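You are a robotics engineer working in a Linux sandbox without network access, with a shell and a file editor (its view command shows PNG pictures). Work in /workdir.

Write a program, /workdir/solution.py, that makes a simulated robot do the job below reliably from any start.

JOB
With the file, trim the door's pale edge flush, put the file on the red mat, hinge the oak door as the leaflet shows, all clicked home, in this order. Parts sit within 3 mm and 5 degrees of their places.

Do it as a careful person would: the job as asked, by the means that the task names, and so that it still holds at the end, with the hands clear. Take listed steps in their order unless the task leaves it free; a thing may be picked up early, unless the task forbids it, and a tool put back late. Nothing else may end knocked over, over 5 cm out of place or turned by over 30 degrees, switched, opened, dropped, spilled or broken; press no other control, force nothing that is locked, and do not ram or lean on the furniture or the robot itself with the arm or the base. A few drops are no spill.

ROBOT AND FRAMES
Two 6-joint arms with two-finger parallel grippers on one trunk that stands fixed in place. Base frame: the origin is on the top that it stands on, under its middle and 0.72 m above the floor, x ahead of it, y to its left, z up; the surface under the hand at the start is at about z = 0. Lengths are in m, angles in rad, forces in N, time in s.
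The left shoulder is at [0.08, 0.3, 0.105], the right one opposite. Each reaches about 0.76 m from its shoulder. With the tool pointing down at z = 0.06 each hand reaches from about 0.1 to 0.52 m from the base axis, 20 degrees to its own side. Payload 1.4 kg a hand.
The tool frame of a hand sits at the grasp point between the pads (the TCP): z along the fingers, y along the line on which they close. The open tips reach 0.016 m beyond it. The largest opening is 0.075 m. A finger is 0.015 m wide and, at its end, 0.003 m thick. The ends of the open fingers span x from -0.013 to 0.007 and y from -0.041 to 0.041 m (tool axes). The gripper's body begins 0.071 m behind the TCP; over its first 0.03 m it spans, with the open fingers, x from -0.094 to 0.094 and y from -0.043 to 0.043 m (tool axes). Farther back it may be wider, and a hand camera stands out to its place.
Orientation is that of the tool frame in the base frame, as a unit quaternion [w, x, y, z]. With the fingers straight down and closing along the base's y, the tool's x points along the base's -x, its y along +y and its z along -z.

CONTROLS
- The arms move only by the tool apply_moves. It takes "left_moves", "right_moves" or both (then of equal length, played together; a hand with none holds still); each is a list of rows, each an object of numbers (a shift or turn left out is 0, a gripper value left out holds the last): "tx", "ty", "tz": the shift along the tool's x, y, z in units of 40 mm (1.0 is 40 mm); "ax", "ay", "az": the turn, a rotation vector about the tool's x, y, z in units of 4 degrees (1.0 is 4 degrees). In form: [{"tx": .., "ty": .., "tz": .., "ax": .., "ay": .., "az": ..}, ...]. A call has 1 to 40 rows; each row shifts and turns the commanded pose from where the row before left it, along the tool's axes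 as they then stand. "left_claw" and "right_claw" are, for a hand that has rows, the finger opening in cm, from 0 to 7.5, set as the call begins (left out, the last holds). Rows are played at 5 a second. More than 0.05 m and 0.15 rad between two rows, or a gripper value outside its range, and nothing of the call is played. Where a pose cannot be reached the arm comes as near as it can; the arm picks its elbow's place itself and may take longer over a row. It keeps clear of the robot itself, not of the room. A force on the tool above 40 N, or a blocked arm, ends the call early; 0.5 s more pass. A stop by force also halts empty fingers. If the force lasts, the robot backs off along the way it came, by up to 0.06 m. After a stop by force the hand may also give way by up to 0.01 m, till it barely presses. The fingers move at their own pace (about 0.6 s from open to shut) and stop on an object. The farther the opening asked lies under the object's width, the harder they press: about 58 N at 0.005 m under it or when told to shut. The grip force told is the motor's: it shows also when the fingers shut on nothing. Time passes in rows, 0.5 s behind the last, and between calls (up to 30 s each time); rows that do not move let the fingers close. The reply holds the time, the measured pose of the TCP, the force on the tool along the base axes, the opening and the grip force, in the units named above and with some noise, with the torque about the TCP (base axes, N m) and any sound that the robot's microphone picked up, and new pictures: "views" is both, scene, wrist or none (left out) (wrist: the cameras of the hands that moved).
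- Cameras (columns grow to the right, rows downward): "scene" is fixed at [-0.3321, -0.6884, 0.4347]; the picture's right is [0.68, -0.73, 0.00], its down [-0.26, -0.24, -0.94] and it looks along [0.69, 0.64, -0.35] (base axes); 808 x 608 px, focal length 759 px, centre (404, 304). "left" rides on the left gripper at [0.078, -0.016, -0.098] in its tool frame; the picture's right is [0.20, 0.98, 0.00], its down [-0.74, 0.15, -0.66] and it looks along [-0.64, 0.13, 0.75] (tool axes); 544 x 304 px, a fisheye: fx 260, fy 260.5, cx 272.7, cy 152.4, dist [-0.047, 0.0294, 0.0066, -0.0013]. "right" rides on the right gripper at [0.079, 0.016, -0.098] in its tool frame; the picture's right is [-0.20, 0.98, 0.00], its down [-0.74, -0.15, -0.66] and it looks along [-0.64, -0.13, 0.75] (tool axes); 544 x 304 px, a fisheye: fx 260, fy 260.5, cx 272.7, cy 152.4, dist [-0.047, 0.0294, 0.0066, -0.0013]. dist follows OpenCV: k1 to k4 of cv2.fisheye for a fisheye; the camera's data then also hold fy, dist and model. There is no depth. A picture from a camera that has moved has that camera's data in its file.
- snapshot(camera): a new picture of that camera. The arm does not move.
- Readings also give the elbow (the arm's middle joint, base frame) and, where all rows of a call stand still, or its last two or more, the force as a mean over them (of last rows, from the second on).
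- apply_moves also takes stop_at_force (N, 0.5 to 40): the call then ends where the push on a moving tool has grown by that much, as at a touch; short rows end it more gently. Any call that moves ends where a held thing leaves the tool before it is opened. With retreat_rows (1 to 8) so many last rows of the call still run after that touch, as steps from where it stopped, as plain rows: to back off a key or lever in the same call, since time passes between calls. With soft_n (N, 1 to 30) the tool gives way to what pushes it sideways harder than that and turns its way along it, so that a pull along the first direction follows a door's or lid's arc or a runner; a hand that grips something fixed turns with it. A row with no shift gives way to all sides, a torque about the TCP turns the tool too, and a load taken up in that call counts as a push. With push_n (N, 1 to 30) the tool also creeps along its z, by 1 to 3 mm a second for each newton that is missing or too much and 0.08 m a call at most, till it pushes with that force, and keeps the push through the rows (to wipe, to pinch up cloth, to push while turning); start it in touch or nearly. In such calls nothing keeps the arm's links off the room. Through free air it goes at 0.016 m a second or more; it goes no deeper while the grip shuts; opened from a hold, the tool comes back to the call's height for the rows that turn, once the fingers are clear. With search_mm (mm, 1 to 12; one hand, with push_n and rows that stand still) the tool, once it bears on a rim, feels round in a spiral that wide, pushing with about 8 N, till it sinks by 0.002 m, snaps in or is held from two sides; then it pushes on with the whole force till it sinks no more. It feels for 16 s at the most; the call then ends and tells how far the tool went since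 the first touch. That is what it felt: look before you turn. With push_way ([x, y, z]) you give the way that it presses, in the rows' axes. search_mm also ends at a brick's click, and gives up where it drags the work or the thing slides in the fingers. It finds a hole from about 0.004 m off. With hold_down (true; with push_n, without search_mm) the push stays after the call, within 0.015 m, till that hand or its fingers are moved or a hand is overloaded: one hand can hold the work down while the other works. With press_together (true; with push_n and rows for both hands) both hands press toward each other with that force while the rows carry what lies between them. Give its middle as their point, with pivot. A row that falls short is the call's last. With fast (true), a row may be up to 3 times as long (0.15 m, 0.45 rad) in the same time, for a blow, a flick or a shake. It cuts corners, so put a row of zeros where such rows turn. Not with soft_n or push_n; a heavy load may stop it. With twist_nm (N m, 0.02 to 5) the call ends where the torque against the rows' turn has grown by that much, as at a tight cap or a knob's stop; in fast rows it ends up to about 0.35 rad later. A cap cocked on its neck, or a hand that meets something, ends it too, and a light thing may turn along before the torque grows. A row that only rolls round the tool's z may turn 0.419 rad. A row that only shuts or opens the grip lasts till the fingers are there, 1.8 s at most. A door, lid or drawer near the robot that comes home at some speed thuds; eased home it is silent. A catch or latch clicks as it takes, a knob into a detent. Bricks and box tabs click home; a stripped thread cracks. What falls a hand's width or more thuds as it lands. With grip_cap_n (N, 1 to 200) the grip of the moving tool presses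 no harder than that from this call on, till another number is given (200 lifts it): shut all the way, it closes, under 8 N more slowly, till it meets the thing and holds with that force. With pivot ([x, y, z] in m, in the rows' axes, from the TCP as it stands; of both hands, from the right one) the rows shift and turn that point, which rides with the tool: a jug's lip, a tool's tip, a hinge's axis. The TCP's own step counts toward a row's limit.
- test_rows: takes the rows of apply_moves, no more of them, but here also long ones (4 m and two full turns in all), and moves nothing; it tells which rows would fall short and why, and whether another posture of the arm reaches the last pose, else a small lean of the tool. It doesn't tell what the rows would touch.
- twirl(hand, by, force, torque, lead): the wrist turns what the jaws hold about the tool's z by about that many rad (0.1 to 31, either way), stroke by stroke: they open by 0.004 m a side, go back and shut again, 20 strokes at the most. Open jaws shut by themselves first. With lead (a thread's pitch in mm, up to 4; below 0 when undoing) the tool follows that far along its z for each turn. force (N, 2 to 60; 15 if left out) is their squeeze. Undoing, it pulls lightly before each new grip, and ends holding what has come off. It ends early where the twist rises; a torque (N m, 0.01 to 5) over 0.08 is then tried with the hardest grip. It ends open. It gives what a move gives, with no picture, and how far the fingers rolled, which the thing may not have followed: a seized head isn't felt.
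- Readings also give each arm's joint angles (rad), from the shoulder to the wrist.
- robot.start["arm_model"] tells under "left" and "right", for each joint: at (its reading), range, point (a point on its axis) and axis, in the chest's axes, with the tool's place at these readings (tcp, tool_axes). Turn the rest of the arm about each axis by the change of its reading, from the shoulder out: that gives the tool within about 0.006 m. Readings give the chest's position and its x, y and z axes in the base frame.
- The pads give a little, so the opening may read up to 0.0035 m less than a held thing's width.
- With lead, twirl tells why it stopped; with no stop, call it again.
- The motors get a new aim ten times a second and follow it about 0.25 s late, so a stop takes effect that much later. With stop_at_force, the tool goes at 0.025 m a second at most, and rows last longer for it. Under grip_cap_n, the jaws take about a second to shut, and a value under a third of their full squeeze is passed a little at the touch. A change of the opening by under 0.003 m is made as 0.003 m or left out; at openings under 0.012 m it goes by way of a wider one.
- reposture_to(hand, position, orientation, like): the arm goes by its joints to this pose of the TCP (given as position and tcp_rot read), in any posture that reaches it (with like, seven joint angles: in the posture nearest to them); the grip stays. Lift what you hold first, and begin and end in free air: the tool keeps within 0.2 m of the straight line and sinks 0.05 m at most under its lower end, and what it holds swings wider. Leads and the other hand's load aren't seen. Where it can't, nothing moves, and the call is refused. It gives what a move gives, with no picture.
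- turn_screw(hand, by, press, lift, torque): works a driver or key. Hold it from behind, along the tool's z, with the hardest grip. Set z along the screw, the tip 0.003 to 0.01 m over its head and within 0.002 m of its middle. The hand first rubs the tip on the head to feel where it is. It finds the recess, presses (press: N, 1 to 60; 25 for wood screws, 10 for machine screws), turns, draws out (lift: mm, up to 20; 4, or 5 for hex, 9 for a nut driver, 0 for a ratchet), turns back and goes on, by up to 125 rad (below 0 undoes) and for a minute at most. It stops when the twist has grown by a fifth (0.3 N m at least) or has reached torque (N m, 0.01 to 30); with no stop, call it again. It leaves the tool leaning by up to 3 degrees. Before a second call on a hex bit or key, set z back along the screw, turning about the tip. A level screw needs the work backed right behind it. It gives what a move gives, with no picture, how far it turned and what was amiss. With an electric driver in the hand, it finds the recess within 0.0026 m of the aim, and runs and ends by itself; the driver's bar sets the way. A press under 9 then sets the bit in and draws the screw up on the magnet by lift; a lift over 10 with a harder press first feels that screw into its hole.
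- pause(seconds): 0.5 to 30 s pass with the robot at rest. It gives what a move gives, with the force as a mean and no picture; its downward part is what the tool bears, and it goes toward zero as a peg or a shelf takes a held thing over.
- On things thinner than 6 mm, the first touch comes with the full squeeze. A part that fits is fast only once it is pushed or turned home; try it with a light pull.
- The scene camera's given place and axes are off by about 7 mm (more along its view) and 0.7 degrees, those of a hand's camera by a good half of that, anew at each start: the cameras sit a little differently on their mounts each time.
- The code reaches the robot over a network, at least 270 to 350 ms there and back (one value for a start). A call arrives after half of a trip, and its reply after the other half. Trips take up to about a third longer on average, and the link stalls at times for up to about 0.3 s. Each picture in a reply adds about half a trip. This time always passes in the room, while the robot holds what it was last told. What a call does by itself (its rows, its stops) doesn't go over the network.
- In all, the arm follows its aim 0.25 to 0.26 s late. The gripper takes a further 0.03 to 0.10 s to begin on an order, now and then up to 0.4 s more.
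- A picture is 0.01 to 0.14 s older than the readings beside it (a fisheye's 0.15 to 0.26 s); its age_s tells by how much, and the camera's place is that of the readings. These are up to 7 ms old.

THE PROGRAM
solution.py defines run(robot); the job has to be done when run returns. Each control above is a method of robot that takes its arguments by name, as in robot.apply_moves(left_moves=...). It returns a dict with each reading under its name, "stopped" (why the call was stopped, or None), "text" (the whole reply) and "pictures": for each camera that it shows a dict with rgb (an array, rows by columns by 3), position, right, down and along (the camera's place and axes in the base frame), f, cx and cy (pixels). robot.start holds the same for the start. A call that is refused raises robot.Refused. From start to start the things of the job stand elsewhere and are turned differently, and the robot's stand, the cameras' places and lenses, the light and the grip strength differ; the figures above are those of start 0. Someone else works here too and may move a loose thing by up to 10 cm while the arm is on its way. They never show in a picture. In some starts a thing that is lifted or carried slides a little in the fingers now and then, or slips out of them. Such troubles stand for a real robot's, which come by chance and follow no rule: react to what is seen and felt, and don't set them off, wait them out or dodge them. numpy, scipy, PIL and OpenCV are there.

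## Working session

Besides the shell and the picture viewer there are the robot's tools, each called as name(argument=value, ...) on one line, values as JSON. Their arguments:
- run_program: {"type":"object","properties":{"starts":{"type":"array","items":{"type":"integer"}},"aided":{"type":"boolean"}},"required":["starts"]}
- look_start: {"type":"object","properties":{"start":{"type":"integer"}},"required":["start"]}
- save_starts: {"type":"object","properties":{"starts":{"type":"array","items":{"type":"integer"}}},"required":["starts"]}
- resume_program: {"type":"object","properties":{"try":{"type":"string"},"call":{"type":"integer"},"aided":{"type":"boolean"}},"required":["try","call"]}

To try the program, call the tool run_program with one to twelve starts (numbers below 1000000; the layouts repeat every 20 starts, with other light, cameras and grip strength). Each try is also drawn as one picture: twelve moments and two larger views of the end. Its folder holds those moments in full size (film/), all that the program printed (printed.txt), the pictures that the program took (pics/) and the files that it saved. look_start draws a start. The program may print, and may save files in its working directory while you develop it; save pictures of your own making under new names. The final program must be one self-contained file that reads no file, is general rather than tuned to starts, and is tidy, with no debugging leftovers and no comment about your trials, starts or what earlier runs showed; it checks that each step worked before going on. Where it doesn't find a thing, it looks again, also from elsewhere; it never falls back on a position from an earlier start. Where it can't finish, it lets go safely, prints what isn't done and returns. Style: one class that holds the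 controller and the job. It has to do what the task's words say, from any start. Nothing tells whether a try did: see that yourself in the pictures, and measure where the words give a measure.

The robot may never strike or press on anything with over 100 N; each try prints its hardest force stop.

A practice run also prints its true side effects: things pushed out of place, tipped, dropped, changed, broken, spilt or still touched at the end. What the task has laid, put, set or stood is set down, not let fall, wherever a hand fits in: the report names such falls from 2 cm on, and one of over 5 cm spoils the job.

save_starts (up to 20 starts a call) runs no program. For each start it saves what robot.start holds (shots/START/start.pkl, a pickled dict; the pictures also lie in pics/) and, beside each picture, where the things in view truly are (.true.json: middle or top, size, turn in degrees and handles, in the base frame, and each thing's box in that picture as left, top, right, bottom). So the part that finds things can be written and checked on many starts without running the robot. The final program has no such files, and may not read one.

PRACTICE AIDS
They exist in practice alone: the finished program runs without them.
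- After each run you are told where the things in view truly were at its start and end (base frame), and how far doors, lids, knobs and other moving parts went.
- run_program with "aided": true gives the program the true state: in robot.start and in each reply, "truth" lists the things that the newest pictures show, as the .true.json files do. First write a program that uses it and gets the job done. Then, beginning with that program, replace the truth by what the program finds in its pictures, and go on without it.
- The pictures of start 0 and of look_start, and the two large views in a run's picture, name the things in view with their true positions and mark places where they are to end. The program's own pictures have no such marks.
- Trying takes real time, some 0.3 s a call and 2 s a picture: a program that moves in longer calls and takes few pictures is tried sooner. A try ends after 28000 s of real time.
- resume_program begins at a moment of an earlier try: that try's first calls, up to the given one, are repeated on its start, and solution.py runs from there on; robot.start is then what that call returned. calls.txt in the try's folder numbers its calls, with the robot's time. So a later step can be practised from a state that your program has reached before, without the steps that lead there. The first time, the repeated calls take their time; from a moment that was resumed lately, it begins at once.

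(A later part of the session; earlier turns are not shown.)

```bash
cd /workdir/dev/src; cat 40_arms.py 45_moves.py 47_room.py
```

```text
class DoorJob:
    """The controller of both arms and the job that they do."""

    def __init__(self, robot):
        self.robot = robot
        self.reading = robot.start
        self.random = np.random.default_rng(0)
        self.board = np.eye(4)
        self.arms = {hand: self.make_arm(hand) for hand in HANDS}
        for hand, arm in self.arms.items():
            arm.aim = self.read_joints(hand)
        self.shapes, self.gripper, self.floor = make_shapes(), make_gripper(), make_floor()
        self.parts, self.shunned, self.clicks = [], [], 0

    # ------------------------------------------------------------------ the arms

    def make_arm(self, hand):
        """An arm's nominal chain with all joints at zero, and the errors that pictures will tell.

        They are: its base's shift (3), joint offsets (6), joint sag (4), the camera's turn (3), its base's lean (2).
        """
        start = self.robot.start
        model, used = start["arm_model"][hand], [0, 1, 3, 4, 5, 6]
        chest = pose(start["chest position"], squared_up(np.array(start["chest axes"]).T))
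        spread = np.r_[0.02, 0.02, 0.002, [0.03, 0.02, 0.03, 0.03, 0.03, 0.03], 0.4 * SAG, [0.007] * 3, 0.005, 0.008]
        arm = Record(used=used, limits=np.array(model["range"])[used],
                     points=apply(chest, np.array(model["point"])[used]),
                     axes=unit(np.array(model["axis"])[used]) @ chest[:3, :3].T,
                     tool=chest @ pose(model["tcp"], squared_up(np.array(model["tool_axes"]).T)),
                     mount=inverse(self.read_pose(hand)) @ make_view(start["pictures"][hand]).frame,
                     errors=np.r_[np.zeros(9), SAG, np.zeros(4), -0.015], doubt=np.diag(spread ** 2),
                     local=np.eye(4), play=0.0, strain=0.0, side=None, tips=[], sighted=False, parked=False, held=None)
        arm.tool, arm.points, arm.axes = self.chain(arm, -np.array(model["at"])[used])
        return arm

    def read_pose(self, hand):
        w, x, y, z = self.reading[hand + "_tcp_rot"]
        return pose(self.reading[hand + "_position"], Rotation.from_quat([x, y, z, w]).as_matrix())

    def read_joints(self, hand):
        """The joint angles, sharpened by the tool's pose, which is told more finely."""
        arm = self.arms[hand]
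        joints = np.array(self.reading[hand + "_joint angles"])[arm.used]
        tool, points, axes = self.chain(arm, joints)
        slopes = np.vstack([np.cross(axes, tool[:3, 3] - points).T / 1e-4, axes.T / 1e-3, np.eye(6) / 1e-3])
        miss = twist_between(tool, self.read_pose(hand)) / np.repeat([1e-4, 1e-3], 3)
        return joints + np.linalg.lstsq(slopes, np.r_[miss, np.zeros(6)], rcond=None)[0]

    def opening(self, hand):
        return self.reading[hand + "_grip_width"]

    @staticmethod
    def chain(arm, joints):
        """The tool's pose and the joints' points and axes in the base frame."""
        rotations = turn(arm.axes * joints[..., None])
        frames = pose(arm.points - (rotations @ arm.points[..., None])[..., 0], rotations)
        for i in range(1, 6):
            frames[..., i, :, :] = frames[..., i - 1, :, :] @ frames[..., i, :, :]
        points, axes = ((frames[..., :3, :3] @ vectors[..., None])[..., 0] for vectors in (arm.points, arm.axes))
        return frames[..., 5, :, :] @ arm.tool, points + frames[..., :3, 3], axes

    @staticmethod
    def unchain(arm, tool):
        """The joint angles for a tool pose in the base frame: elbow up, the wrist ahead of the base."""
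        base, shoulder, elbow, hand = arm.points[:4]
        wrist = np.array([arm.points[5, 0], base[1], arm.points[5, 2]])
        motion, mirror = tool @ inverse(arm.tool), np.diag([1, np.sign(base[1]), 1])
        way = (apply(motion, wrist) - base) @ mirror
        bearing = np.arctan2(way[..., 1], way[..., 0])
        rest = turn_about(EZ, -np.degrees(bearing)) @ mirror @ motion[..., :3, :3] @ mirror
        pitch = np.arctan2(-rest[..., 0, 1], -rest[..., 2, 1]) % (2 * np.pi)
        out = np.hypot(way[..., 0], way[..., 1]) + base[0] - shoulder[0] - length(wrist - hand) * np.sin(pitch)
        up = way[..., 2] + base[2] - shoulder[2] - length(wrist - hand) * np.cos(pitch)
        upper, fore = length(elbow - shoulder), length(hand - elbow)
        bend = np.arccos(np.clip((out ** 2 + up ** 2 - upper ** 2 - fore ** 2) / (2 * upper * fore), -1, 1))
        lean = np.arctan2(out, up) - np.arctan2(fore * np.sin(bend), upper + fore * np.cos(bend))
        bend = bend - np.arctan2(hand[0] - elbow[0], hand[2] - elbow[2])
        return np.stack([-bearing, lean, bend, pitch - lean - bend, np.arccos(np.clip(rest[..., 1, 1], -1, 1)),
                         np.arctan2(-rest[..., 1, 0], rest[..., 1, 2])], -1)

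    def loads(self, arm, joints):
        """Gravity's torque on each joint."""
        tool, points, axes = self.chain(arm, joints)
        ends = np.concatenate([points[..., 2:5, :], points[..., 4:, :]], -2)
        ends[..., 4, :] += 0.04 * tool[..., :3, 2]
        carried = np.triu(np.ones((6, 5)), -1) * LINK_MASSES
        levers = carried @ (points[..., 1:, :] + ends) / 2 - carried.sum(1)[:, None] * points
        return -9.81 * (axes[..., 0] * levers[..., 1] - axes[..., 1] * levers[..., 0])

    def true_chain(self, hand, joints):
        """Like chain, but with the arm's errors, in the board's frame."""
        arm = self.arms[hand]
        bent = joints + arm.errors[3:9] + np.r_[0, arm.errors[9:13], 0] * self.loads(arm, joints)
        tool, points, axes = self.chain(arm, bent + np.eye(6)[0] * arm.play)
        frame = self.base_frame(hand)
        return frame @ tool, apply(frame, points), axes @ frame[:3, :3].T

    def base_frame(self, hand):
        arm = self.arms[hand]
        lean = pose(arm.points[0], turn(np.r_[arm.errors[16:], 0])) @ pose(-arm.points[0])
        return shifted(inverse(self.board) @ lean, arm.errors[:3])

    def foot(self, hand):
        """Where the arm stands on the table."""
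        return apply(self.base_frame(hand), self.arms[hand].points[0]) * (1, 1, 0)

    def tool(self, hand):
        """Where the tool truly is: the arm's model, and what the last picture added to it."""
        arm = self.arms[hand]
        return self.true_chain(hand, self.read_joints(hand) - arm.strain)[0] @ arm.local

    def mount(self, hand):
        arm = self.arms[hand]
        return pose(TIP, turn(arm.errors[13:16])) @ pose(-TIP) @ arm.mount

    def solve(self, hand, target, rounds=3):
        """The joint readings that bring the tool to target; slack tells whether the arm can take them."""
        arm, back = self.arms[hand], inverse(self.base_frame(hand))
        wanted = self.unchain(arm, back @ target @ inverse(arm.local))
        joints = wanted - arm.errors[3:9]
        for _ in range(rounds):
            change = wanted - self.unchain(arm, back @ self.true_chain(hand, joints)[0])
            joints = joints + np.clip(change, -0.05, 0.05) * (wanted[..., 2:3] > 0.3)
        return joints

    def slack(self, hand, joints):
        """The angle left to the nearest joint limit, or to a stretched elbow."""
        limits = self.arms[hand].limits
        return np.minimum(np.minimum(joints - limits[:, 0], limits[:, 1] - joints).min(-1), joints[..., 2] - 0.4)

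    # ------------------------------------------------------------------ moves

    def send(self, hand, aims, step, rest=0, claw=None, picture=False, **options):
        """Leads the arm's aim through these joint angles; tells whether all rows ran."""
        arm = self.arms[hand]
        poses = [self.chain(arm, arm.aim)[0]]
        for arm.aim in aims:
            twist = twist_between(poses[-1], self.chain(arm, arm.aim)[0])
            count = int(np.ceil(max(length(twist[:3]) / step, length(twist[3:]) / 0.14, 1e-6)))
            poses += list(nudged(poses[-1], np.outer(np.arange(1, count + 1) / count, twist)))
        poses = np.array(poses + poses[-1:] * rest)
        twists = twist_between(np.eye(4), inverse(poses[:-1]) @ poses[1:])
        rows = [dict(zip(("tx", "ty", "tz", "ax", "ay", "az"), row)) for row in (twists / ROW_UNITS).round(5).tolist()]
        if claw is not None:
            options[hand + "_claw"] = float(np.clip(claw * 100, 0, 7.5))
        for first in range(0, len(rows), 40):
            views = "wrist" if picture and first + 40 >= len(rows) else "none"
            before = self.read_joints(hand)
            self.reading = self.robot.apply_moves(**{hand + "_moves": rows[first:first + 40]}, views=views, **options)
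            arm.play = np.clip(arm.play + before[0] - self.read_joints(hand)[0], -PLAY, PLAY)
            self.clicks += len(re.findall(r"heard:.*(?:snap|click)", self.reading["text"]))
            short = re.search(r"\(row (\d+):.*?short by ([\d.]+) m and ([\d.]+) rad", self.reading["text"])
            if self.reading["stopped"]:
                arm.aim = self.read_joints(hand)
                return False
            if short:
                row = first + int(short[1]) - 1
                sizes = length(twists[row].reshape(2, 3))
                missed = min(np.max(np.array(short.groups()[1:], float) / (sizes + 1e-4)), 1)
                arm.aim = self.unchain(arm, poses[row] @ nudged(np.eye(4), twists[row] * (1 - missed)))
                return False
        return True

    def torques(self, hand, joints, spot=PINCH, forces=0):
        """What the joints need to carry the held thing and to make these forces at the tool's spot."""
        held = self.arms[hand].held
        tools, points, axes = self.true_chain(hand, joints)
        forces = forces + EZ * (WEIGHTS[held.shape.name] if held else 0)
        return (np.cross(axes, apply(tools, spot)[..., None, :] - points) @ forces[..., None])[..., 0]

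    def astray(self, hand):
        """After a free move: how much farther the aim lies from the joints than friction and load explain."""
        arm, joints = self.arms[hand], self.read_joints(hand)
        return arm.aim - joints - arm.side * TRAIL - self.torques(hand, joints) / STIFFNESS

    def follow(self, hand, path, step, **options):
        """Takes the arm through free air along these joint readings, leading each joint by its friction."""
        arm, here, aims = self.arms[hand], self.read_joints(hand), []
        side, rest = (0, 0) if arm.side is None else (arm.side, self.astray(hand))
        play = arm.play
        for there in path:
            share = np.clip((there - here) / np.radians(0.1), -1, 1)
            side, play = side * (1 - abs(share)) + share, play * (1 - abs(share[0])) - share[0] * PLAY
            rest = rest * np.clip(1.3 - np.abs(there - here).max() / 0.05, 0, 1)
            aims.append(there + side * TRAIL + rest + np.eye(6)[0] * (arm.play - play))
            here = there
        done = self.send(hand, aims + self.torques(hand, np.array(path)) / STIFFNESS, step, **options)
        arm.strain, arm.side = 0.0, side if done else None
        return done

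    def move(self, hand, *targets, step=0.03, **options):
        """Straight moves from target to target."""
        path = self.solve(hand, np.array(targets))
        return self.slack(hand, path).min() > 0 and self.follow(hand, path, step, **options)

    def swing(self, hand, *stations, **options):
        """A move by the joints, through the joint readings of stations."""
        path, here = [], self.read_joints(hand)
        for there in stations:
            count = int(np.ceil(max(np.abs(there - here).max() / 0.09, 1)))
            path += list(np.linspace(here, there, count + 1)[1:])
            here = there
        return self.follow(hand, path, 0.045, **options)

    def press(self, hand, spot, targets, forces, **options):
        """A row for each tool pose and force: the joints' give makes that force at the tool's spot."""
        joints = self.solve(hand, targets)
        if self.slack(hand, joints).min() < 0:
            return False
        torques = self.torques(hand, joints, spot, forces).reshape(-1, 6)
        strains = torques * np.r_[0, SAG, 0]
        self.arms[hand].strain, self.arms[hand].side = strains[-1], None
        return self.send(hand, joints + torques / STIFFNESS + strains, 0.03, **options)

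    def settle(self, hand, target, within=0.0005, tries=5):
        """Works the tool to target against the joints' friction; tells by how much it misses."""
        for attempt in range(tries + 1):
            miss = twist_between(self.tool(hand), target)
            off = max(length(miss[:3]), 0.04 * length(miss[3:]))
            if off < within or attempt == tries or not self.move(hand, target):
                return off

    # ------------------------------------------------------------------ keeping clear of things

    def room(self, without=None):
        """Height maps of all that stands on the table: a tight and a loose one for poses, and one for routes."""
        things, tall = np.zeros_like(self.floor), np.zeros_like(self.floor)
        solids = [apply(part.pose, solid.corners) for part in self.parts for solid in part.shape.solids
                  if part is not without and part.in_hand is None]
        for corners in sorted(solids, key=lambda corners: corners[:, 2].max()):
            draw_level(things, corners[:, :2], corners[:, 2].max())
        leaflets = np.arange(MAP_SIZE[0]) / 1000 + MAP_CORNER[0] - BOARD_HALF[0] + 0.002
        tall += np.clip(2.7 * leaflets, 0, 0.3)[:, None]
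        for hand in HANDS:
            draw_level(tall, rectangle(-0.035, 0.035, 0.095), 0.004, self.foot(hand)[:2])
            draw_level(tall, circle(0.051), 0.3, self.foot(hand)[:2])
        draw_level(tall, circle(0.055), 0.5, inverse(self.board)[:2, 3])
        return [np.maximum(widened(np.maximum(self.floor, things), cells), widened(tall, more))
                for cells, more in ((1, 7), (4, 10), (12, 0))]

    def gripper_points(self, tools, openings):
        openings = np.asarray(openings)[..., None, None]
        return apply(tools, self.gripper.points + openings / 2 * self.gripper.sides[:, None] * EY)

    def elbow_room(self, hand, joints, openings):
        """How far the hand and its camera stay from the limit that the robot keeps round the arms' bases."""
        arm = self.arms[hand]
        tools = self.chain(arm, joints)[0]
        points = np.concatenate([self.gripper_points(tools, openings)[:, :-27], apply(tools, arm.mount[None, :3, 3])], 1)
        own = points[..., 1:2] * arm.points[0, 1] > 0
        points = points - arm.points[0] * (1, 0, 0) - np.where(own, 1, -1) * arm.points[0] * EY
        distances = length(points - np.minimum(points[..., 2:], np.where(own, 0.085, 0.35)) * EZ)
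        return np.minimum(distances[:, :-1].min(1) - 0.083, distances[:, -1] - 0.12)

    def pose_costs(self, hand, tools, openings, room, margin=0.0):
        """How awkward each tool pose is; infinite where it is out of reach or has less than margin under it."""
        costs, openings = np.full(len(tools), np.inf), np.broadcast_to(openings, len(tools))
        for first in range(0, len(tools), 4000):
            joints, raised = (self.solve(hand, shifted(tools[first:first + 4000], lift * EZ), 0) for lift in (0, 0.03))
            slack = np.minimum(self.slack(hand, joints), self.slack(hand, raised) + 0.03)
            some, joints, slack = first + np.flatnonzero(slack > 0.05), joints[slack > 0.05], slack[slack > 0.05]
            points = self.gripper_points(tools[some], openings[some]) - np.outer(self.gripper.margins, EZ)
            tight, loose = (gap_under(heights, points) - margin for heights in room[:2])
            free = self.elbow_room(hand, joints, openings[some])
            lean = np.degrees(np.arccos(-tools[some, 2, 2].clip(-1, 1)))
            cost = 0.06 / slack + (lean / 45) ** 2 + 0.15 * joints[:, 5] ** 2 + 2 * np.clip(1 - free / 0.025, 0, 1)
            cost += np.clip(-loose / 0.002, 0, 1) + np.clip(1 - tight / 0.0015, 0, 1)
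            costs[some] = np.where((tight > 0) & (free > 0), cost, np.inf)
        for other, tool in self.shunned:
            near = (length(tools[:, :3, 3] - tool[:3, 3]) < 0.01) & ((tools * tool)[:, :3, :3].sum((1, 2)) > 2.96)
            costs += 4.0 * near * (other == hand)
        return costs

    def route(self, hand, stations, heights, margin):
        """Joint readings through these stations, raised so that margin stays under the gripper and what it holds."""
        arm = self.arms[hand]
        path = np.vstack([np.linspace(first, second, int(np.abs(second - first).max() / 0.07) + 2)
                          for first, second in zip(stations, stations[1:])])
        tools = self.true_chain(hand, path)[0] @ arm.local
        points = [self.gripper_points(tools, opening) for opening in (self.opening(hand), 0.075 * (arm.held is None))]
        if arm.held is not None:
            points[1] = apply(tools @ arm.held.in_hand, arm.held.shape.outline)
        lifts = np.clip(margin - gap_under(heights, np.concatenate(points, 1)), 0, None)
        path = self.solve(hand, shifted(tools, cv2.dilate(lifts[:, None], np.ones((3, 1))) * EZ))
        ways = np.vstack([stations[0], path])
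        fits = lifts.max() < 0.14 and all(room.min() > min(room[0] - 0.005, 0) for room in
                                          (self.slack(hand, ways), self.elbow_room(hand, ways, self.opening(hand)) + 0.005))
        return np.vstack([path, stations[-1]]) if fits else None

    def travel(self, hand, target, **options):
        """Takes the tool to target over all that is in its way, after the other hand has made room."""
        other = HANDS[hand == "left"]
        if not self.arms[other].parked and not self.park(other):
            return False
        self.arms[hand].parked = False
        return self.go_over(hand, target, **options)

    def go_over(self, hand, target, **options):
        arm, heights = self.arms[hand], self.room()[2]
        arm.local = np.eye(4)
        here, there = self.read_joints(hand), self.solve(hand, target)
        middle = self.solve(hand, tool_pose(self.foot(hand) + (0.24, 0, 0.14), 0, 5))
        middle[0] = (here[0] + there[0]) / 2
        out, back = (np.r_[np.clip(0.5 * joints[0], -0.5, 0.5), joints[1:]] for joints in (here, there))
        for stations in ((here, there), (here, middle, there), (here, out, middle, back, there)):
            for margin in (0.05, 0.025, 0.008) if arm.held is None else (0.022, 0.008):
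                path = self.route(hand, stations, heights, margin)
                if path is not None:
                    done = self.follow(hand, path, 0.045, rest=2, **options)
                    arm.aim = arm.aim - (0.35 * self.astray(hand) if done else 0)
                    return done
        return False

    def park(self, hand):
        side = 1 if hand == "left" else -1
        self.arms[hand].parked = self.go_over(hand, tool_pose(self.foot(hand) + (0.2, side * 0.12, 0.18), side * 20, 5))
        return self.arms[hand].parked

    def gaze(self, hand, spot, swerve, distance, ahead=False):
        """A view of spot from about that distance; None if there is none.

        It looks about swerve degrees off the arm's own line or, with ahead, off the board's x axis.
        """
        way, eye = EX if ahead else spot - self.foot(hand), self.mount(hand)[:3, 3]
        turns, leans, scales = combinations(np.arange(-90, 91, 10.0), np.arange(-48, 41, 8.0), (1, 1.1, 1.25, 1.4))
        tools = tool_pose((0, 0, 0), np.degrees(np.arctan2(way[1], way[0])) + swerve + turns, 5 + leans)
        aims = eye + unit(TIP + 0.012 * EX - eye) * distance * scales[:, None]
        tools = shifted(tools, spot - apply(tools, aims[:, None])[:, 0])
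        costs = self.pose_costs(hand, tools, 0.075, self.room(), 0.015) + np.abs(turns) / 20 + np.abs(leans) / 16 + 8 * scales
        eyes = apply(tools, eye)
        costs[~unblocked(eyes, spot + 0.002 * EZ) | ahead & (unit(spot - eyes)[:, 0] < 0.38)] = np.inf
        if np.isfinite(costs.min()) and self.travel(hand, tools[costs.argmin()], claw=0.075, picture=True):
            return self.look(hand)
        return None

    def nearest_hands(self, spot):
        """The hands in the order in which they suit a look at spot; one that is at work comes first if it can."""
        return sorted(HANDS, key=lambda hand: length(spot - self.foot(hand)) + 0.12 * self.arms[hand].parked)

    def views_of(self, spot, swerves, distance, ahead=False):
        """Views of spot from several sides, by the first hand that gets any."""
        for hand in self.nearest_hands(spot):
            views = list(filter(None, (self.gaze(hand, spot, swerve, distance, ahead) for swerve in swerves)))
            if views:
                return views
        return []
```

```bash
cd /workdir/dev/src; cat 50_sight.py 60_parts.py
```

```text
    # ------------------------------------------------------------------ seeing where the hands are

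    def find_board(self, views, weights):
        """Lays the mat's outline over the red that the views show; tells whether it fits."""
        step, best = 0.004, (0, None)
        xs, ys = np.arange(0.0, 0.64, step), np.arange(-0.7, 0.25, step)
        size = np.round(np.array(MAT_HALF) * 2 / step).astype(int)
        outline = np.pad(np.ones(size, np.float32), 8, constant_values=-3)
        for yaw in np.radians(np.arange(-20, 21, 2)):
            grid = plane_grid(xs, ys, MAT_TOP) @ turn(EZ * yaw).T
            red = sum(weight * sample(redness(view.rgb), project(view, grid)) for view, weight in zip(views, weights))
            scores = cv2.GaussianBlur(cv2.matchTemplate(red, outline, cv2.TM_CCORR), (0, 0), 2)
            if scores.max() > best[0]:
                row, column = np.unravel_index(scores.argmax(), scores.shape) + (np.array(outline.shape) - 1) / 2
                middle = np.array([xs[0] + row * step, ys[0] + column * step - MAT_Y, 0])
                best = (scores.max(), pose(turn(EZ * yaw) @ middle, turn(EZ * yaw)))
        if best[0] < 0.15 * size.prod():
            return False
        self.board = best[1]
        return True

    def gripper_mask(self, view, tool, opening):
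        """Where the picture shows the gripper itself or lies outside the lens."""
        rows, columns = np.indices(view.rgb.shape[:2])
        mask = (np.hypot(columns - view.centre[0], rows - view.centre[1]) > 268).astype(np.uint8)
        mask[:2] = mask[-2:] = 1
        hulls = [[(x, y, -0.072) for x in (-0.09, 0.008) for y in np.linspace(-0.05, 0.05, 7)]]
        for sign in (1, -1):
            sections = [[(x, sign * (opening / 2 + y), z) for x in (back, front) for y in (0, thick)]
                        for z, back, front, thick in FINGER]
            hulls += [first + second for first, second in zip(sections, sections[1:])]
        for hull in hulls:
            fill_hull(mask, view, apply(tool, hull))
        return mask

    def calibrate_mount(self, hand, picture):
        """Places the camera on the hand by where it sees the open fingertips."""
        arm = self.arms[hand]
        view = make_view(picture, arm.mount)
        tips = TIP + np.outer((1, -1), EY) * (self.opening(hand) / 2 + 0.0015)
        found = [find_tip(view, pixel) for pixel in project(view, tips)]
        if any(pixel is None for pixel in found):
            return
        frame = arm.mount
        for _ in range(4):
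            miss = (project(view, tips, frame) - found).ravel()
            slopes = np.stack([(project(view, tips, shifted(frame, 1e-6 * axis)) - found).ravel() - miss
                               for axis in np.eye(3)], 1) / 1e-6
            frame = shifted(frame, -np.linalg.lstsq(slopes, miss, rcond=None)[0])
        if np.abs(miss).max() < 1.5 and length(frame[:3, 3] - arm.mount[:3, 3]) < 0.02:
            arm.tips.append(frame[:3, 3])
            arm.mount = pose(np.median(arm.tips, 0), frame[:3, :3])

    def picture(self, hand):
        """The picture that came with the last move, or else a new one."""
        pictures, self.reading = self.reading.get("pictures") or {}, dict(self.reading, pictures=None)
        return pictures[hand] if hand in pictures else self.robot.snapshot(camera=hand)["pictures"][hand]

    def look(self, hand):
        """A picture from the hand, with the camera placed by the board's edges; an unstrained arm learns from it."""
        arm, picture = self.arms[hand], self.picture(hand)
        joints = self.read_joints(hand) - arm.strain
        if len(arm.tips) < 5 and self.opening(hand) > 0.07:
            self.calibrate_mount(hand, picture)
        tool, points, axes = self.true_chain(hand, joints)
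        view = make_view(picture, tool @ self.mount(hand))
        view.hand, view.smooth = hand, cv2.GaussianBlur(view.rgb.astype(np.float32), (0, 0), 0.7)
        view.gripper = self.gripper_mask(view, tool, self.opening(hand))
        view.blocked = cv2.dilate(self.hidden(view, tool), np.ones((9, 9), np.uint8))

        eye = view.frame[:3, 3]
        by_joint = np.vstack([np.cross(axes, eye - points).T, axes.T])
        by_mount = np.vstack([np.cross(tool[:3, :3].T, eye - apply(tool, TIP)).T, tool[:3, :3]])
        by_lean = np.vstack([np.cross((EX, EY), eye - points[0]).T, np.eye(3, 2)])
        slopes = np.hstack([np.eye(6, 3), by_joint, (by_joint * self.loads(arm, joints))[:, 1:5], by_mount, by_lean])
        doubt = slopes @ arm.doubt @ slopes.T + by_joint @ by_joint.T * 0.002 ** 2 + np.diag([4e-4] * 3 + [1e-3] * 3) ** 2
        doubt += (by_joint * arm.strain) @ (by_joint * arm.strain).T / 4
        fits = [fit_board(view, doubt, np.zeros(6), (7, 4, 3, 2.5))]
        if fits[0][2] < 0.9:
            twists = self.random.normal(size=(7, 6)) @ np.linalg.cholesky(doubt).T * np.linspace(0, 1.5, 7)[:, None]
            fits += [fit_board(view, doubt, twist, (3, 2.5, 2.5)) for twist in twists]
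        if max(fit[2] for fit in fits) < 0.7 or not arm.sighted:
            fits += [fit_board(view, doubt, twist, (7, 4, 3, 2.5)) for twist in rough_twists(view, 3 * doubt, self.random)]
        twist, left, view.agree = max(fits, key=lambda fit: fit[2])
        view.twist, view.doubt = twist, doubt
        if view.agree > (0.35 if arm.sighted else 0.6):
            gain = arm.doubt @ slopes.T @ np.linalg.inv(doubt) * (not np.any(arm.strain))
            arm.errors = arm.errors + gain @ twist
            arm.doubt = arm.doubt - gain @ (doubt - left) @ gain.T + np.diag(0.05 * gain @ twist) ** 2
            arm.sighted, view.frame, view.doubt = True, nudged(view.frame, twist), left
        view.tool = view.frame @ inverse(self.mount(hand))
        arm.local = inverse(self.true_chain(hand, joints)[0]) @ view.tool
        return view

    def hidden(self, view, tool):
        """Where the gripper or a known part may hide the board's edges."""
        mask, held = view.gripper.copy(), self.arms[view.hand].held
        for part in self.parts:
            frame = tool @ part.in_hand if part is held else part.pose
            if (frame[:3, 3] - view.frame[:3, 3]) @ view.frame[:3, 2] > 0.03:
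                for solid in part.shape.solids:
                    fill_hull(mask, view, apply(frame, solid.corners))
        return mask

    def get_bearings(self):
        """Finds the board, and lets each arm learn its errors from a few looks at it."""
        views, weights = [make_view(self.robot.start["pictures"][camera]) for camera in ("scene", "right")], [1, 0.2]
        for x, y in ((0.3, -0.3), (0.3, -0.15), (0.28, -0.42)):
            self.move("right", tool_pose((x, y, 0.22), 0, 15), rest=2, picture=True)
            views, weights = views + [make_view(self.picture("right"))], weights + [0.3]
            if self.find_board(views, weights):
                break
        else:
            return False
        for hand, side in (("right", -1), ("left", 1)):
            arm = self.arms[hand]
            stations = ((-0.05, 0.13, 0.2, -15, 15), (-0.1, 0.13, 0.13, -70, 10), (-0.03, 0.12, 0.12, 20, 20),
                        (-0.08, 0.25, 0.13, 0, 0), (-0.05, 0.05, 0.17, -30, 10), (-0.02, 0.2, 0.17, -45, 10))
            for count, (x, y, z, yaw, pitch) in enumerate(stations):
                joints = self.solve(hand, tool_pose((x, side * y, z), side * yaw, pitch))
                if self.slack(hand, joints) > 0 and (count < 4 or not arm.sighted):
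                    self.swing(hand, joints, rest=2, picture=True)
                    self.look(hand)
            if not arm.sighted:
                return False
            if hand == "right":
                self.board = self.board @ pose(-arm.errors[:3] * (1, 1, 0))
                arm.errors[:2] = 0
                self.park(hand)
        return True

    # ------------------------------------------------------------------ finding things

    def table_grid(self, height):
        """Points 2 mm apart, at that height over table, board and door."""
        grid = plane_grid(np.arange(-0.4, 0.22, 0.002), np.arange(-0.6, 0.7, 0.002), 0.0)
        grid[..., 2] = cv2.morphologyEx(height_under(self.floor, grid), cv2.MORPH_CLOSE, np.ones((23, 23))) + height
        return grid

    def fit_near(self, shape, views, spot, spread, hints=()):
        """The best pose of a part near spot in the views, and the share of its edges that they confirm."""
        windows = [make_window(view, spot, shape.radius + 1.5 * spread + 0.004) for view in views]
        count, fits = int(2000 + spread ** 2 * 1e7), []
        starts = [rest_guesses(shape, rest, spot, spread, count, self.floor, self.random) for rest in shape.rests]
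        for frames in starts + [hint[None] for hint in hints]:
            fits.append(fit_shape(shape, windows, frames, lambda tried: rest_cost(shape, tried, self.floor), self.random))
        frame, score = max(fits, key=lambda fit: fit[1])
        return levelled(shape, frame), score / len(windows) / shape.table[..., 6].sum(-1).mean()

    def fit_again(self, shape, view, frame, freedom, spread, boxes=(BOARD_BOX, DOOR_BOX)):
        """Like fit_near, for one view of a part that can have moved only a little, in the ways that freedom allows."""
        window = make_window(view, apply(frame, shape.middle), shape.radius + 3 * spread, boxes)
        scale, middle = np.repeat([1, 1 / (shape.radius + 0.006)], 3) * spread, frame @ pose(shape.middle)
        whole = max(edge_match(shape, window, frame[None], 2)[1][0], 0.3 * shape.table[..., 6].sum(-1).mean())

        def cost(tried):
            off = length(twist_between(middle, tried @ pose(shape.middle)) / scale)
            return 0.06 * whole * np.sqrt(off ** 2 + 0.03)

        twists = self.random.normal(size=(1500, 6)) * scale * freedom * self.random.random((1500, 1)) * 1.5
        best, _ = fit_shape(shape, [window], nudged(middle, twists) @ pose(-shape.middle), cost, self.random, freedom)
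        return best, fit_score(shape, [window], best[None], 2)[0] / whole

    def fit_file(self, views):
        """The file's pose, by its black handle and grey blade, and how well they show."""
        grid = self.table_grid(0.008)
        marks = sum(file_marks(view, grid) for view in views)
        marks = cv2.GaussianBlur((marks[..., :2] - 0.35 * marks[..., 2:]) / np.maximum(marks[..., 2:], 1), (0, 0), 2.5)
        along = np.arange(-0.182, 0.16, 0.008)
        wanted = np.c_[np.select([along < -0.086, along < -0.06], [1, -2], -0.1), 0.6 * (along > -0.07)]
        handles = grid[::2, ::2][widened(marks[..., 0], 15)[::2, ::2] > 0.1]
        if not len(handles):
            return None, 0
        tried = np.c_[handles[self.random.integers(len(handles), size=32000), :2], self.random.uniform(0, 2 * np.pi, 32000)]
        for scatter in (0.012, 0.006, 0.003, 0.0015, 0.0007):
            ways = np.c_[np.cos(tried[:, 2]), np.sin(tried[:, 2])]
            points = tried[:, None, :2] + (along[:, None] + 0.135) * ways[:, None]
            scores = (sample(marks, (points - grid[0, 0, :2])[..., ::-1] / 0.002) * wanted).sum((1, 2))
            best = tried[np.argsort(-scores)[:40]]
            tried = np.repeat(best, 200, 0) + self.random.normal(size=(8000, 3)) * scatter * (1, 1, 6)
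        x, y, yaw = best[0]
        spot = (x + 0.127 * np.cos(yaw), y + 0.127 * np.sin(yaw), 0)
        return laid_file(self.shapes["file"], spot, np.degrees(yaw), self.floor), scores.max() / wanted.clip(0).sum() / 0.65

    def known(self, name):
        return [part for part in self.parts if part.shape.name == name]

    def missing(self, name):
        return len(self.known(name)) < (1 if name == "file" else len(HOLDERS[name]))

    def forget(self, part):
        self.parts = [other for other in self.parts if other is not part]

    def is_free(self, spot, margin, without=None):
        """Whether spot lies clear of the known things, the robot's own feet and the leaflets."""
        taken = any(length(apply(part.pose, points) - spot).min() < margin for part in self.parts if part is not without
                    for points in [part.shape.middle] + [solid.points for solid in part.shape.solids])
        on_plate = any((np.abs(spot - self.foot(hand))[:2] < (0.045, 0.108)).all() for hand in HANDS)
        return not (taken or on_plate or spot[0] > 0.17 or apply(self.board, spot)[0] < 0.06)

    def candidates(self, shape, views):
        """Poses in which the views may show such a part, the likeliest first."""
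        if shape.name == "file":
            frame, share = self.fit_file(views)
            return [frame] if share > 0.18 else []
        grid, spread = self.table_grid(0.012), 0.028 if shape.name == "hinge" else 0.011
        patches = [patch for view in views for patch in blobs(view, grid, 1 if shape.name == "pin" else -1)]
        homes = [pose((*middle, BOARD_TOP)) for middle in HOLDERS[shape.name]]
        spots = [(apply(frame, shape.middle), 0.002, [frame]) for frame in homes]
        for _, spot in sorted(patches, key=lambda patch: -patch[0]):
            if all(length(spot - other) > spread for other, _, hints in spots if not hints) and self.is_free(spot, 0.011):
                spots.append((spot, spread, []))
        fits = []
        for spot, reach, hints in spots[:16]:
            shown = [in_sight(view, ring(spot + 0.006 * EZ, 0.014, 8)[0]).mean() for view in views]
            near = sorted((length(view.frame[:3, 3] - spot) / shown[i], i) for i, view in enumerate(views) if shown[i] > 0.3)
            near = [views[i] for distance, i in near[:3] if distance < 1.35 * near[0][0]]
            if near and not any(length(apply(frame, shape.middle) - spot) < shape.radius for share, frame in fits if share > 0.2):
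                frame, share = self.fit_near(shape, near, spot, reach, hints)
                if share > 0 and not hints:
                    frame, share = self.fit_near(shape, near, apply(frame, shape.middle), 0.008, [frame])
                fits.append((share, frame))
        return [frame for share, frame in sorted(fits, key=lambda fit: -fit[0]) if share > 0.09]

    def examine(self, part):
        """Settles a loose thing's pose by close views from two sides; tells whether it is there."""
        shape, spot = part.shape, apply(part.pose, part.shape.middle)
        if shape.name == "file":
            views = self.views_of(apply(part.pose, -0.09 * EX), (-20, 20), 0.27)
            frame, share = self.fit_file(views) if views else (None, 0)
        else:
            views = self.views_of(spot, (-45, 45), 0.18)
            frame, share = self.fit_near(shape, views, spot, 0.008, [part.pose]) if views else (None, 0)
        self.note("examine", part, frame, share)
        part.sharp = share > (0.14 if shape.name == "pin" else 0.2) and (shape.name == "file" or self.is_free(apply(frame, shape.middle), 0.005, part))
        if part.sharp:
            part.trusted &= length(apply(frame, shape.middle) - spot) < 0.004
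            part.pose = frame
        return part.sharp

    def search(self, names, spots, swerves):
        """Looks at spots, and adds those of the missing things that show there."""
        if not any(map(self.missing, names)):
            return
        spots = [np.r_[spot[:2], height_under(self.floor, np.array(spot)) + 0.01] for spot in spots]
        views = [view for spot in spots for view in self.views_of(spot, swerves, 0.25)]
        for name in filter(self.missing, names if views else ()):
            shape, tried = self.shapes[name], []
            for frame in self.candidates(shape, views):
                spot = apply(frame, shape.middle)
                if self.missing(name) and self.is_free(spot, 0.006) and all(length(spot - other) > 0.008 for other in tried):
                    part = Record(shape=shape, pose=frame, sharp=False, trusted=False, seated=False, in_hand=None)
                    self.parts.append(part)
                    tried.append(spot)
                    if not self.examine(part):
                        self.forget(part)

    def find(self, names, spot=None):
        """Looks for what is missing: round spot, where such things are kept, and then all over."""
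        if spot is not None:
            self.search(names, [spot], (-50, 0, 50))
        self.search(names, [(-0.05, MAT_Y)] if names == ["file"] else NEAR_SPOTS, (0,))
        for swerve in (35, -35):
            self.search(names, NEAR_SPOTS[::-1], (swerve,))
            self.search(names, FAR_SPOTS, (-swerve / 2,))

    def find_again(self, part, spot):
        self.forget(part)
        self.find([part.shape.name], spot)

    def note(self, *a):
        pass
```

```bash
cd /workdir/dev/src; cat 70_handling.py
```

```text
    # ------------------------------------------------------------------ choosing grips

    def grip_costs(self, hand, shape, frames, room, most=3):
        """The cost of each grip (up to a cost of its own of most) on each pose of a part, and the twin which gives it."""
        frames, grips = frames[:, None] @ shape.twins, shape.grips
        closing, along = (frames[..., 2, :3] @ grips.frames[:, :3, axis].T for axis in (1, 2))
        level = np.abs(closing) < np.r_[0.45, [0.1] * (len(frames) - 1)][:, None, None]
        state, twin, grip = np.nonzero((along < -0.62) & level & (grips.costs <= most))
        costs = np.full(along.shape, np.inf)
        costs[state, twin, grip] = self.pose_costs(hand, frames[state, twin] @ grips.frames[grip],
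                                                   grips.widths[grip] + FINGER_ROOM, room)
        costs += 3 * np.abs(closing)
        return costs.min(1), costs.argmin(1)

    def resting_poses(self, part):
        """Poses in which a part can be left for a new grip, and what each one costs."""
        shape, frames, costs = part.shape, [], []
        spots = [(CUP_X, CUP_Y), (CUP_X, -CUP_Y)] if shape.name == "hinge" else RESTING_SPOTS
        for x, y in spots if shape.name != "file" else ():
            if self.is_free(np.array([x, y, height_under(self.floor, np.array([x, y])) + 0.01]), 0.025, part):
                for rest, cost in zip(shape.rests, shape.rest_costs):
                    yaws = np.arange(0.0, 360 / (len(shape.twins) if abs(rest[2, 2]) > 0.99 else 1), 15)
                    frames += list(dropped(shape, pose((x, y, 0), turn_about(EZ, yaws) @ rest), self.floor))
                    costs += [cost] * len(yaws)
        return frames, costs

    def plan(self, part, seat, resting, most=3, without=None):
        """The next stage of a part's cheapest way to seat: by which hand and grip, from which twin, to where."""
        shape, room = part.shape, self.room(without or part)
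        frames, extra = self.resting_poses(part) if resting else ([], [])
        frames, extra = np.array([part.pose, seat] + frames), np.array([np.inf, 0] + extra)
        costs, twins = map(np.array, zip(*(self.grip_costs(hand, shape, frames, room, most) for hand in HANDS)))
        left = np.where(extra == 0, 0, np.inf)
        for _ in range(4):
            onward = costs + (left + extra)[:, None]
            whole = costs + onward.min(1, keepdims=True) + shape.grips.costs
            left = np.where(extra == 0, 0, whole.min((0, 2)))
        side, grip = np.unravel_index(whole[:, 0].argmin(), whole[:, 0].shape)
        state = onward[side, :, grip].argmin()
        return Record(cost=left[0], hand=HANDS[side], grip=grip, twin=shape.twins[twins[side, 0, grip]],
                      target=frames[state] @ shape.twins[twins[side, state, grip]], final=state == 1)

    def best_plan(self, part, seat):
        """A plan without a new grip on the way if that is easy, and with awkward grips only if nothing else does."""
        for resting, most, easy in ((False, 3, 4), (True, 3, 10), (True, 9, np.inf)):
            plan = self.plan(part, seat, resting, most)
            if plan.cost < easy:
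                break
        return plan

    # ------------------------------------------------------------------ taking and leaving things

    def pick(self, hand, part, grip):
        """Takes a thing by that grip and lifts it; tells whether it is in the hand."""
        shape, arm = part.shape, self.arms[hand]
        frame, width = shape.grips.frames[grip], shape.grips.widths[grip]
        opening, tool = width + (0.025 if shape.name == "file" else FINGER_ROOM), part.pose @ frame
        if not self.travel(hand, backed_off(tool, 0.03), claw=opening, picture=True):
            self.shunned.append((hand, tool))
            return False
        freedom = np.array([1, 1, 0, 0, 0, len(shape.twins) < 3])
        found, share = self.fit_again(shape, self.look(hand), part.pose, freedom, 0.006 if shape.name == "file" else 0.0025)
        self.note("hover", part, found, share)
        part.sharp = False
        if share > 0.08:
            part.pose = found if len(shape.twins) < 3 else pose(found[:3, 3], part.pose[:3, :3])
        elif not part.trusted:
            part.trusted = True
            return False
        part.trusted = False
        tool = part.pose @ frame
        if self.move(hand, backed_off(tool, 0.012), backed_off(tool, 0.001), step=0.012, rest=1):
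            self.settle(hand, tool, 0.0007, 3)
            self.send(hand, [], 1, rest=5, claw=0)
            part.width, part.grip = width, inverse(frame)
            slip = twist_between(part.grip, inverse(self.tool(hand)) @ part.pose)
            arm.held, part.in_hand = part, nudged(part.grip, slip * IN_FINGERS)
            part.taken, arm.side = part.in_hand, None
            self.note("shut", part, hand, tool)
            if self.holds(hand) and self.opening(hand) < width + 0.002:
                self.move(hand, shifted(self.tool(hand), 0.022 * EZ), step=0.01, rest=1)
                return self.holds(hand)
        self.shunned.append((hand, tool))
        self.let_go(hand, opening)
        return False

    def holds(self, hand):
        part = self.arms[hand].held
        return part is not None and self.opening(hand) > part.width - 0.0055

    def held_pose(self, hand):
        return self.tool(hand) @ self.arms[hand].held.in_hand

    def let_go(self, hand, opening):
        """Eases the hand, opens it and takes it up and away."""
        arm = self.arms[hand]
        if self.holds(hand):
            arm.held.pose = self.held_pose(hand)
        if arm.held is not None:
            arm.held.in_hand, arm.held = None, None
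        self.press(hand, TIP, self.tool(hand), np.zeros(3), rest=2)
        self.send(hand, [], 1, rest=5, claw=opening)
        tool = self.tool(hand)
        self.move(hand, backed_off(tool, 0.012), backed_off(tool, 0.03), step=0.008)

    def check_grip(self, hand):
        """Looks where the hand is, and how a hinge or the file sits in it; the fingers hide smaller parts."""
        part, view = self.arms[hand].held, self.look(hand)
        close = Record(**dict(vars(view), frame=self.mount(hand)))
        if part.shape.name in ("file", "hinge"):
            part.creep, found, share = best_turn(part.shape, close, PINCH, EY, part.taken, np.arange(-30, 30.1, 1))
            if part.shape.name == "hinge":
                found, share = self.fit_again(part.shape, close, found, IN_FINGERS, 0.002, ())
            self.note("in hand", part, found, share)
            part.in_hand = found if share > 0.06 or part.shape.name == "file" else part.in_hand
        return view

    def hover(self, hand, frame):
        """Brings the held thing to frame, checked by a look; returns the last view, or None if it cannot."""
        part, view = self.arms[hand].held, None
        for go in (self.travel, self.move, self.move):
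            options = dict(picture=True) if go == self.travel else dict(picture=True, rest=2)
            if not go(hand, frame @ inverse(part.in_hand), **options) or not self.holds(hand):
                return None
            view = self.check_grip(hand)
            miss = twist_between(frame, self.held_pose(hand))
            if length(miss[:3]) < 0.006 and length(miss[3:]) < 0.07:
                break
        return view

    def bear(self, hand, frame, forces, **options):
        """Presses with the held thing's lowest point, which is meant to be as in frame."""
        part = self.arms[hand].held
        lowest = part.in_hand[:3, 3] + part.in_hand[:3, 2] * part.shape.corners[:, 2].min() * (frame[2, 2] > 0.9)
        return self.press(hand, lowest, frame @ inverse(part.in_hand), forces, **options) and self.holds(hand)

    def put_down(self, hand, frame):
        """Sets the held thing down on level ground; tells whether it got there."""
        part = self.arms[hand].held
        if self.hover(hand, shifted(frame, 0.012 * EZ)) is None:
            return False
        if not self.move(hand, shifted(frame, 0.001 * EZ) @ inverse(part.in_hand), step=0.005):
            return False
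        self.bear(hand, frame, np.outer((2.5, 4), -EZ), rest=2)
        self.let_go(hand, part.width + FINGER_ROOM + 0.004)
        return True

    # ------------------------------------------------------------------ putting parts into their holes

    def shake(self, hand, frame, way, rows, swing, sweep):
        """Rubs the held part over frame, quickly along way and slowly across it, and looks where it then is.

        Returns how far the arm's readings put it off frame.
        """
        k = np.arange(rows + 1)
        quick = swing * (-1) ** (k // 2) * np.clip(np.minimum((k - 1) / 4, (rows - k) / 5), 0, 1)
        slow, down = sweep * np.sin(2 * np.pi * k / rows), np.interp(k, (rows - 6, rows), (4.5, 7))
        self.bear(hand, frame, np.c_[quick, slow, down] @ np.array([way, np.cross(EZ, way), -EZ]), rest=1, picture=True)
        drift = self.held_pose(hand)[:3, 3] - frame[:3, 3]
        self.check_grip(hand)
        self.note("shake", hand, frame, drift)
        return drift

    def seek_hole(self, hand, mouth, way):
        """Feels for the hole with the held part, whose pose at the hole's mouth is given; tells whether it sank in."""
        part, lead = self.arms[hand].held, np.zeros(3)
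        if not self.move(hand, shifted(mouth, -0.001 * EZ) @ inverse(part.in_hand), step=0.006):
            return False
        for rows, swing, sweep in ((12, 1.8, 0), (34, 2.2, 0.9), (34, 2.6, 1.3)):
            drift = self.shake(hand, shifted(mouth, lead), way, rows, swing, sweep) + lead
            miss = self.held_pose(hand)[:3, 3] - mouth[:3, 3]
            sunk = miss[2] < -SUNK[part.shape.name]
            if not self.holds(hand) or length(miss[:2]) > (0.0045 if sunk else 0.009):
                return False
            if sunk:
                return True
            lead = lead - 0.6 * np.clip(drift, -0.003, 0.003) * (1, 1, 0)
        return False

    def push_home(self, hand, spot, tool):
        """Pushes down ever harder with that spot of the tool; tells whether something clicked."""
        clicks = self.clicks
        for forces in ((9, 12, 15, 18), (20, 22), (24, 26)):
            if self.clicks > clicks or not self.press(hand, spot, tool, np.outer(forces, -EZ), rest=3):
                break
            self.note("push", hand, tool, forces[-1])
        return self.clicks > clicks

    def work_home(self, hand, seat, way):
        """Shakes the held part down its hole and pushes it home; tells whether it sits."""
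        part = self.arms[hand].held
        for swing in (1.2, 1.7):
            level = 0 if part.shape.name == "hinge" else max(self.held_pose(hand)[2, 3] - seat[2, 3], 0)
            self.shake(hand, shifted(seat, level * EZ), way, 20, swing, swing)
            spot = self.held_pose(hand)[:3, 3]
            if not self.holds(hand):
                return False
            if part.shape.name == "hinge":
                if length(spot - seat[:3, 3]) < 0.004 and self.held_pose(hand)[2, 2] > np.cos(np.radians(5)):
                    return True
            elif self.push_home(hand, part.in_hand[:3, 3], pose(spot, seat[:3, :3]) @ inverse(part.in_hand)):
                return True
        return False

    def tap_home(self, part, seat):
        """Pushes with shut fingertips on a part that stands in its hole; tells whether it clicked."""
        plan = self.plan(Record(**dict(vars(part), pose=seat)), seat, False, without=part)
        rotation = (plan.target @ part.shape.grips.frames[plan.grip])[:3, :3]
        tip = TIP - 0.0045 * (1 + np.clip(10 * rotation[2, 0], -1, 1)) * EX
        tool = pose(seat[:3, 3] + (part.shape.corners[:, 2].max() + 0.004) * EZ, rotation) @ pose(-tip)
        if not np.isfinite(plan.cost) or not self.travel(plan.hand, shifted(tool, 0.016 * EZ), claw=0, picture=True):
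            return False
        self.look(plan.hand)
        self.settle(plan.hand, shifted(tool, 0.007 * EZ), 0.001, 2)
        clicked = self.move(plan.hand, tool, step=0.004) and self.push_home(plan.hand, tip, tool)
        self.press(plan.hand, tip, tool, np.outer((8, 0), -EZ), rest=1)
        self.move(plan.hand, shifted(tool, 0.025 * EZ), step=0.01)
        return clicked

    def withdraw(self, hand):
        k = np.arange(11)
        frames = shifted(self.held_pose(hand), np.outer(k, 0.0015 * EZ))
        part, forces = self.arms[hand].held, np.c_[0.7 * (-1) ** k, 0.7 * (-1) ** (k // 2), 2 + 0 * k] * (k < 8)[:, None]
        self.press(hand, part.in_hand[:3, 3], frames @ inverse(part.in_hand), forces)

    def insert(self, hand, seat):
        """Puts the held part into its hole and home; tells whether it sits. A part that is stuck is never pulled."""
        part = self.arms[hand].held
        name, depth = part.shape.name, -part.shape.corners[:, 2].min()
        cup = np.array([CUP_X, np.sign(seat[1, 3]) * CUP_Y, seat[2, 3]])
        way = EX if name == "hinge" else unit(seat[:3, 3] - cup)
        for attempt in range(3):
            mouth = shifted(seat, np.r_[self.random.normal(size=2) * 0.0006 * attempt, depth])
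            view = self.hover(hand, shifted(mouth, 0.009 * EZ))
            yaw = self.hinge_yaw(view, cup[1]) if view and name == "pin" else 0.0
            if view is None or yaw is None:
                return False
            mouth = shifted(mouth, (turn_about(EZ, yaw) - np.eye(3)) @ (seat[:3, 3] - cup))
            if self.seek_hole(hand, mouth, way):
                home = self.work_home(hand, seat, way)
                if self.holds(hand) and (home or name != "hinge"):
                    self.let_go(hand, part.width + FINGER_ROOM)
                    home = home or self.tap_home(part, seat)
                    part.pose = seat if home else part.pose
                    return home
            if not self.holds(hand):
                return False
            self.withdraw(hand)
        return False

    def hinge_yaw(self, view, y):
        """How far the hinge in the cup at y is turned (degrees); None if it has to be seated anew."""
        cup = np.array([CUP_X, y, DOOR_TOP])
        hinge = min(self.known("hinge"), key=lambda hinge: length(hinge.pose[:3, 3] - cup))
        if any(pin.seated and length(pin.pose[:3, 3] - cup) < 0.04 for pin in self.known("pin")):
            return 0.0
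        yaw, hinge.pose, share = best_turn(hinge.shape, view, cup, EZ, pose(cup), np.arange(-70, 70.1, 0.5))
        self.note("yaw", y, yaw, share)
        hinge.seated = abs(yaw) < 12 and share > 0.05
        return yaw if hinge.seated else None
```

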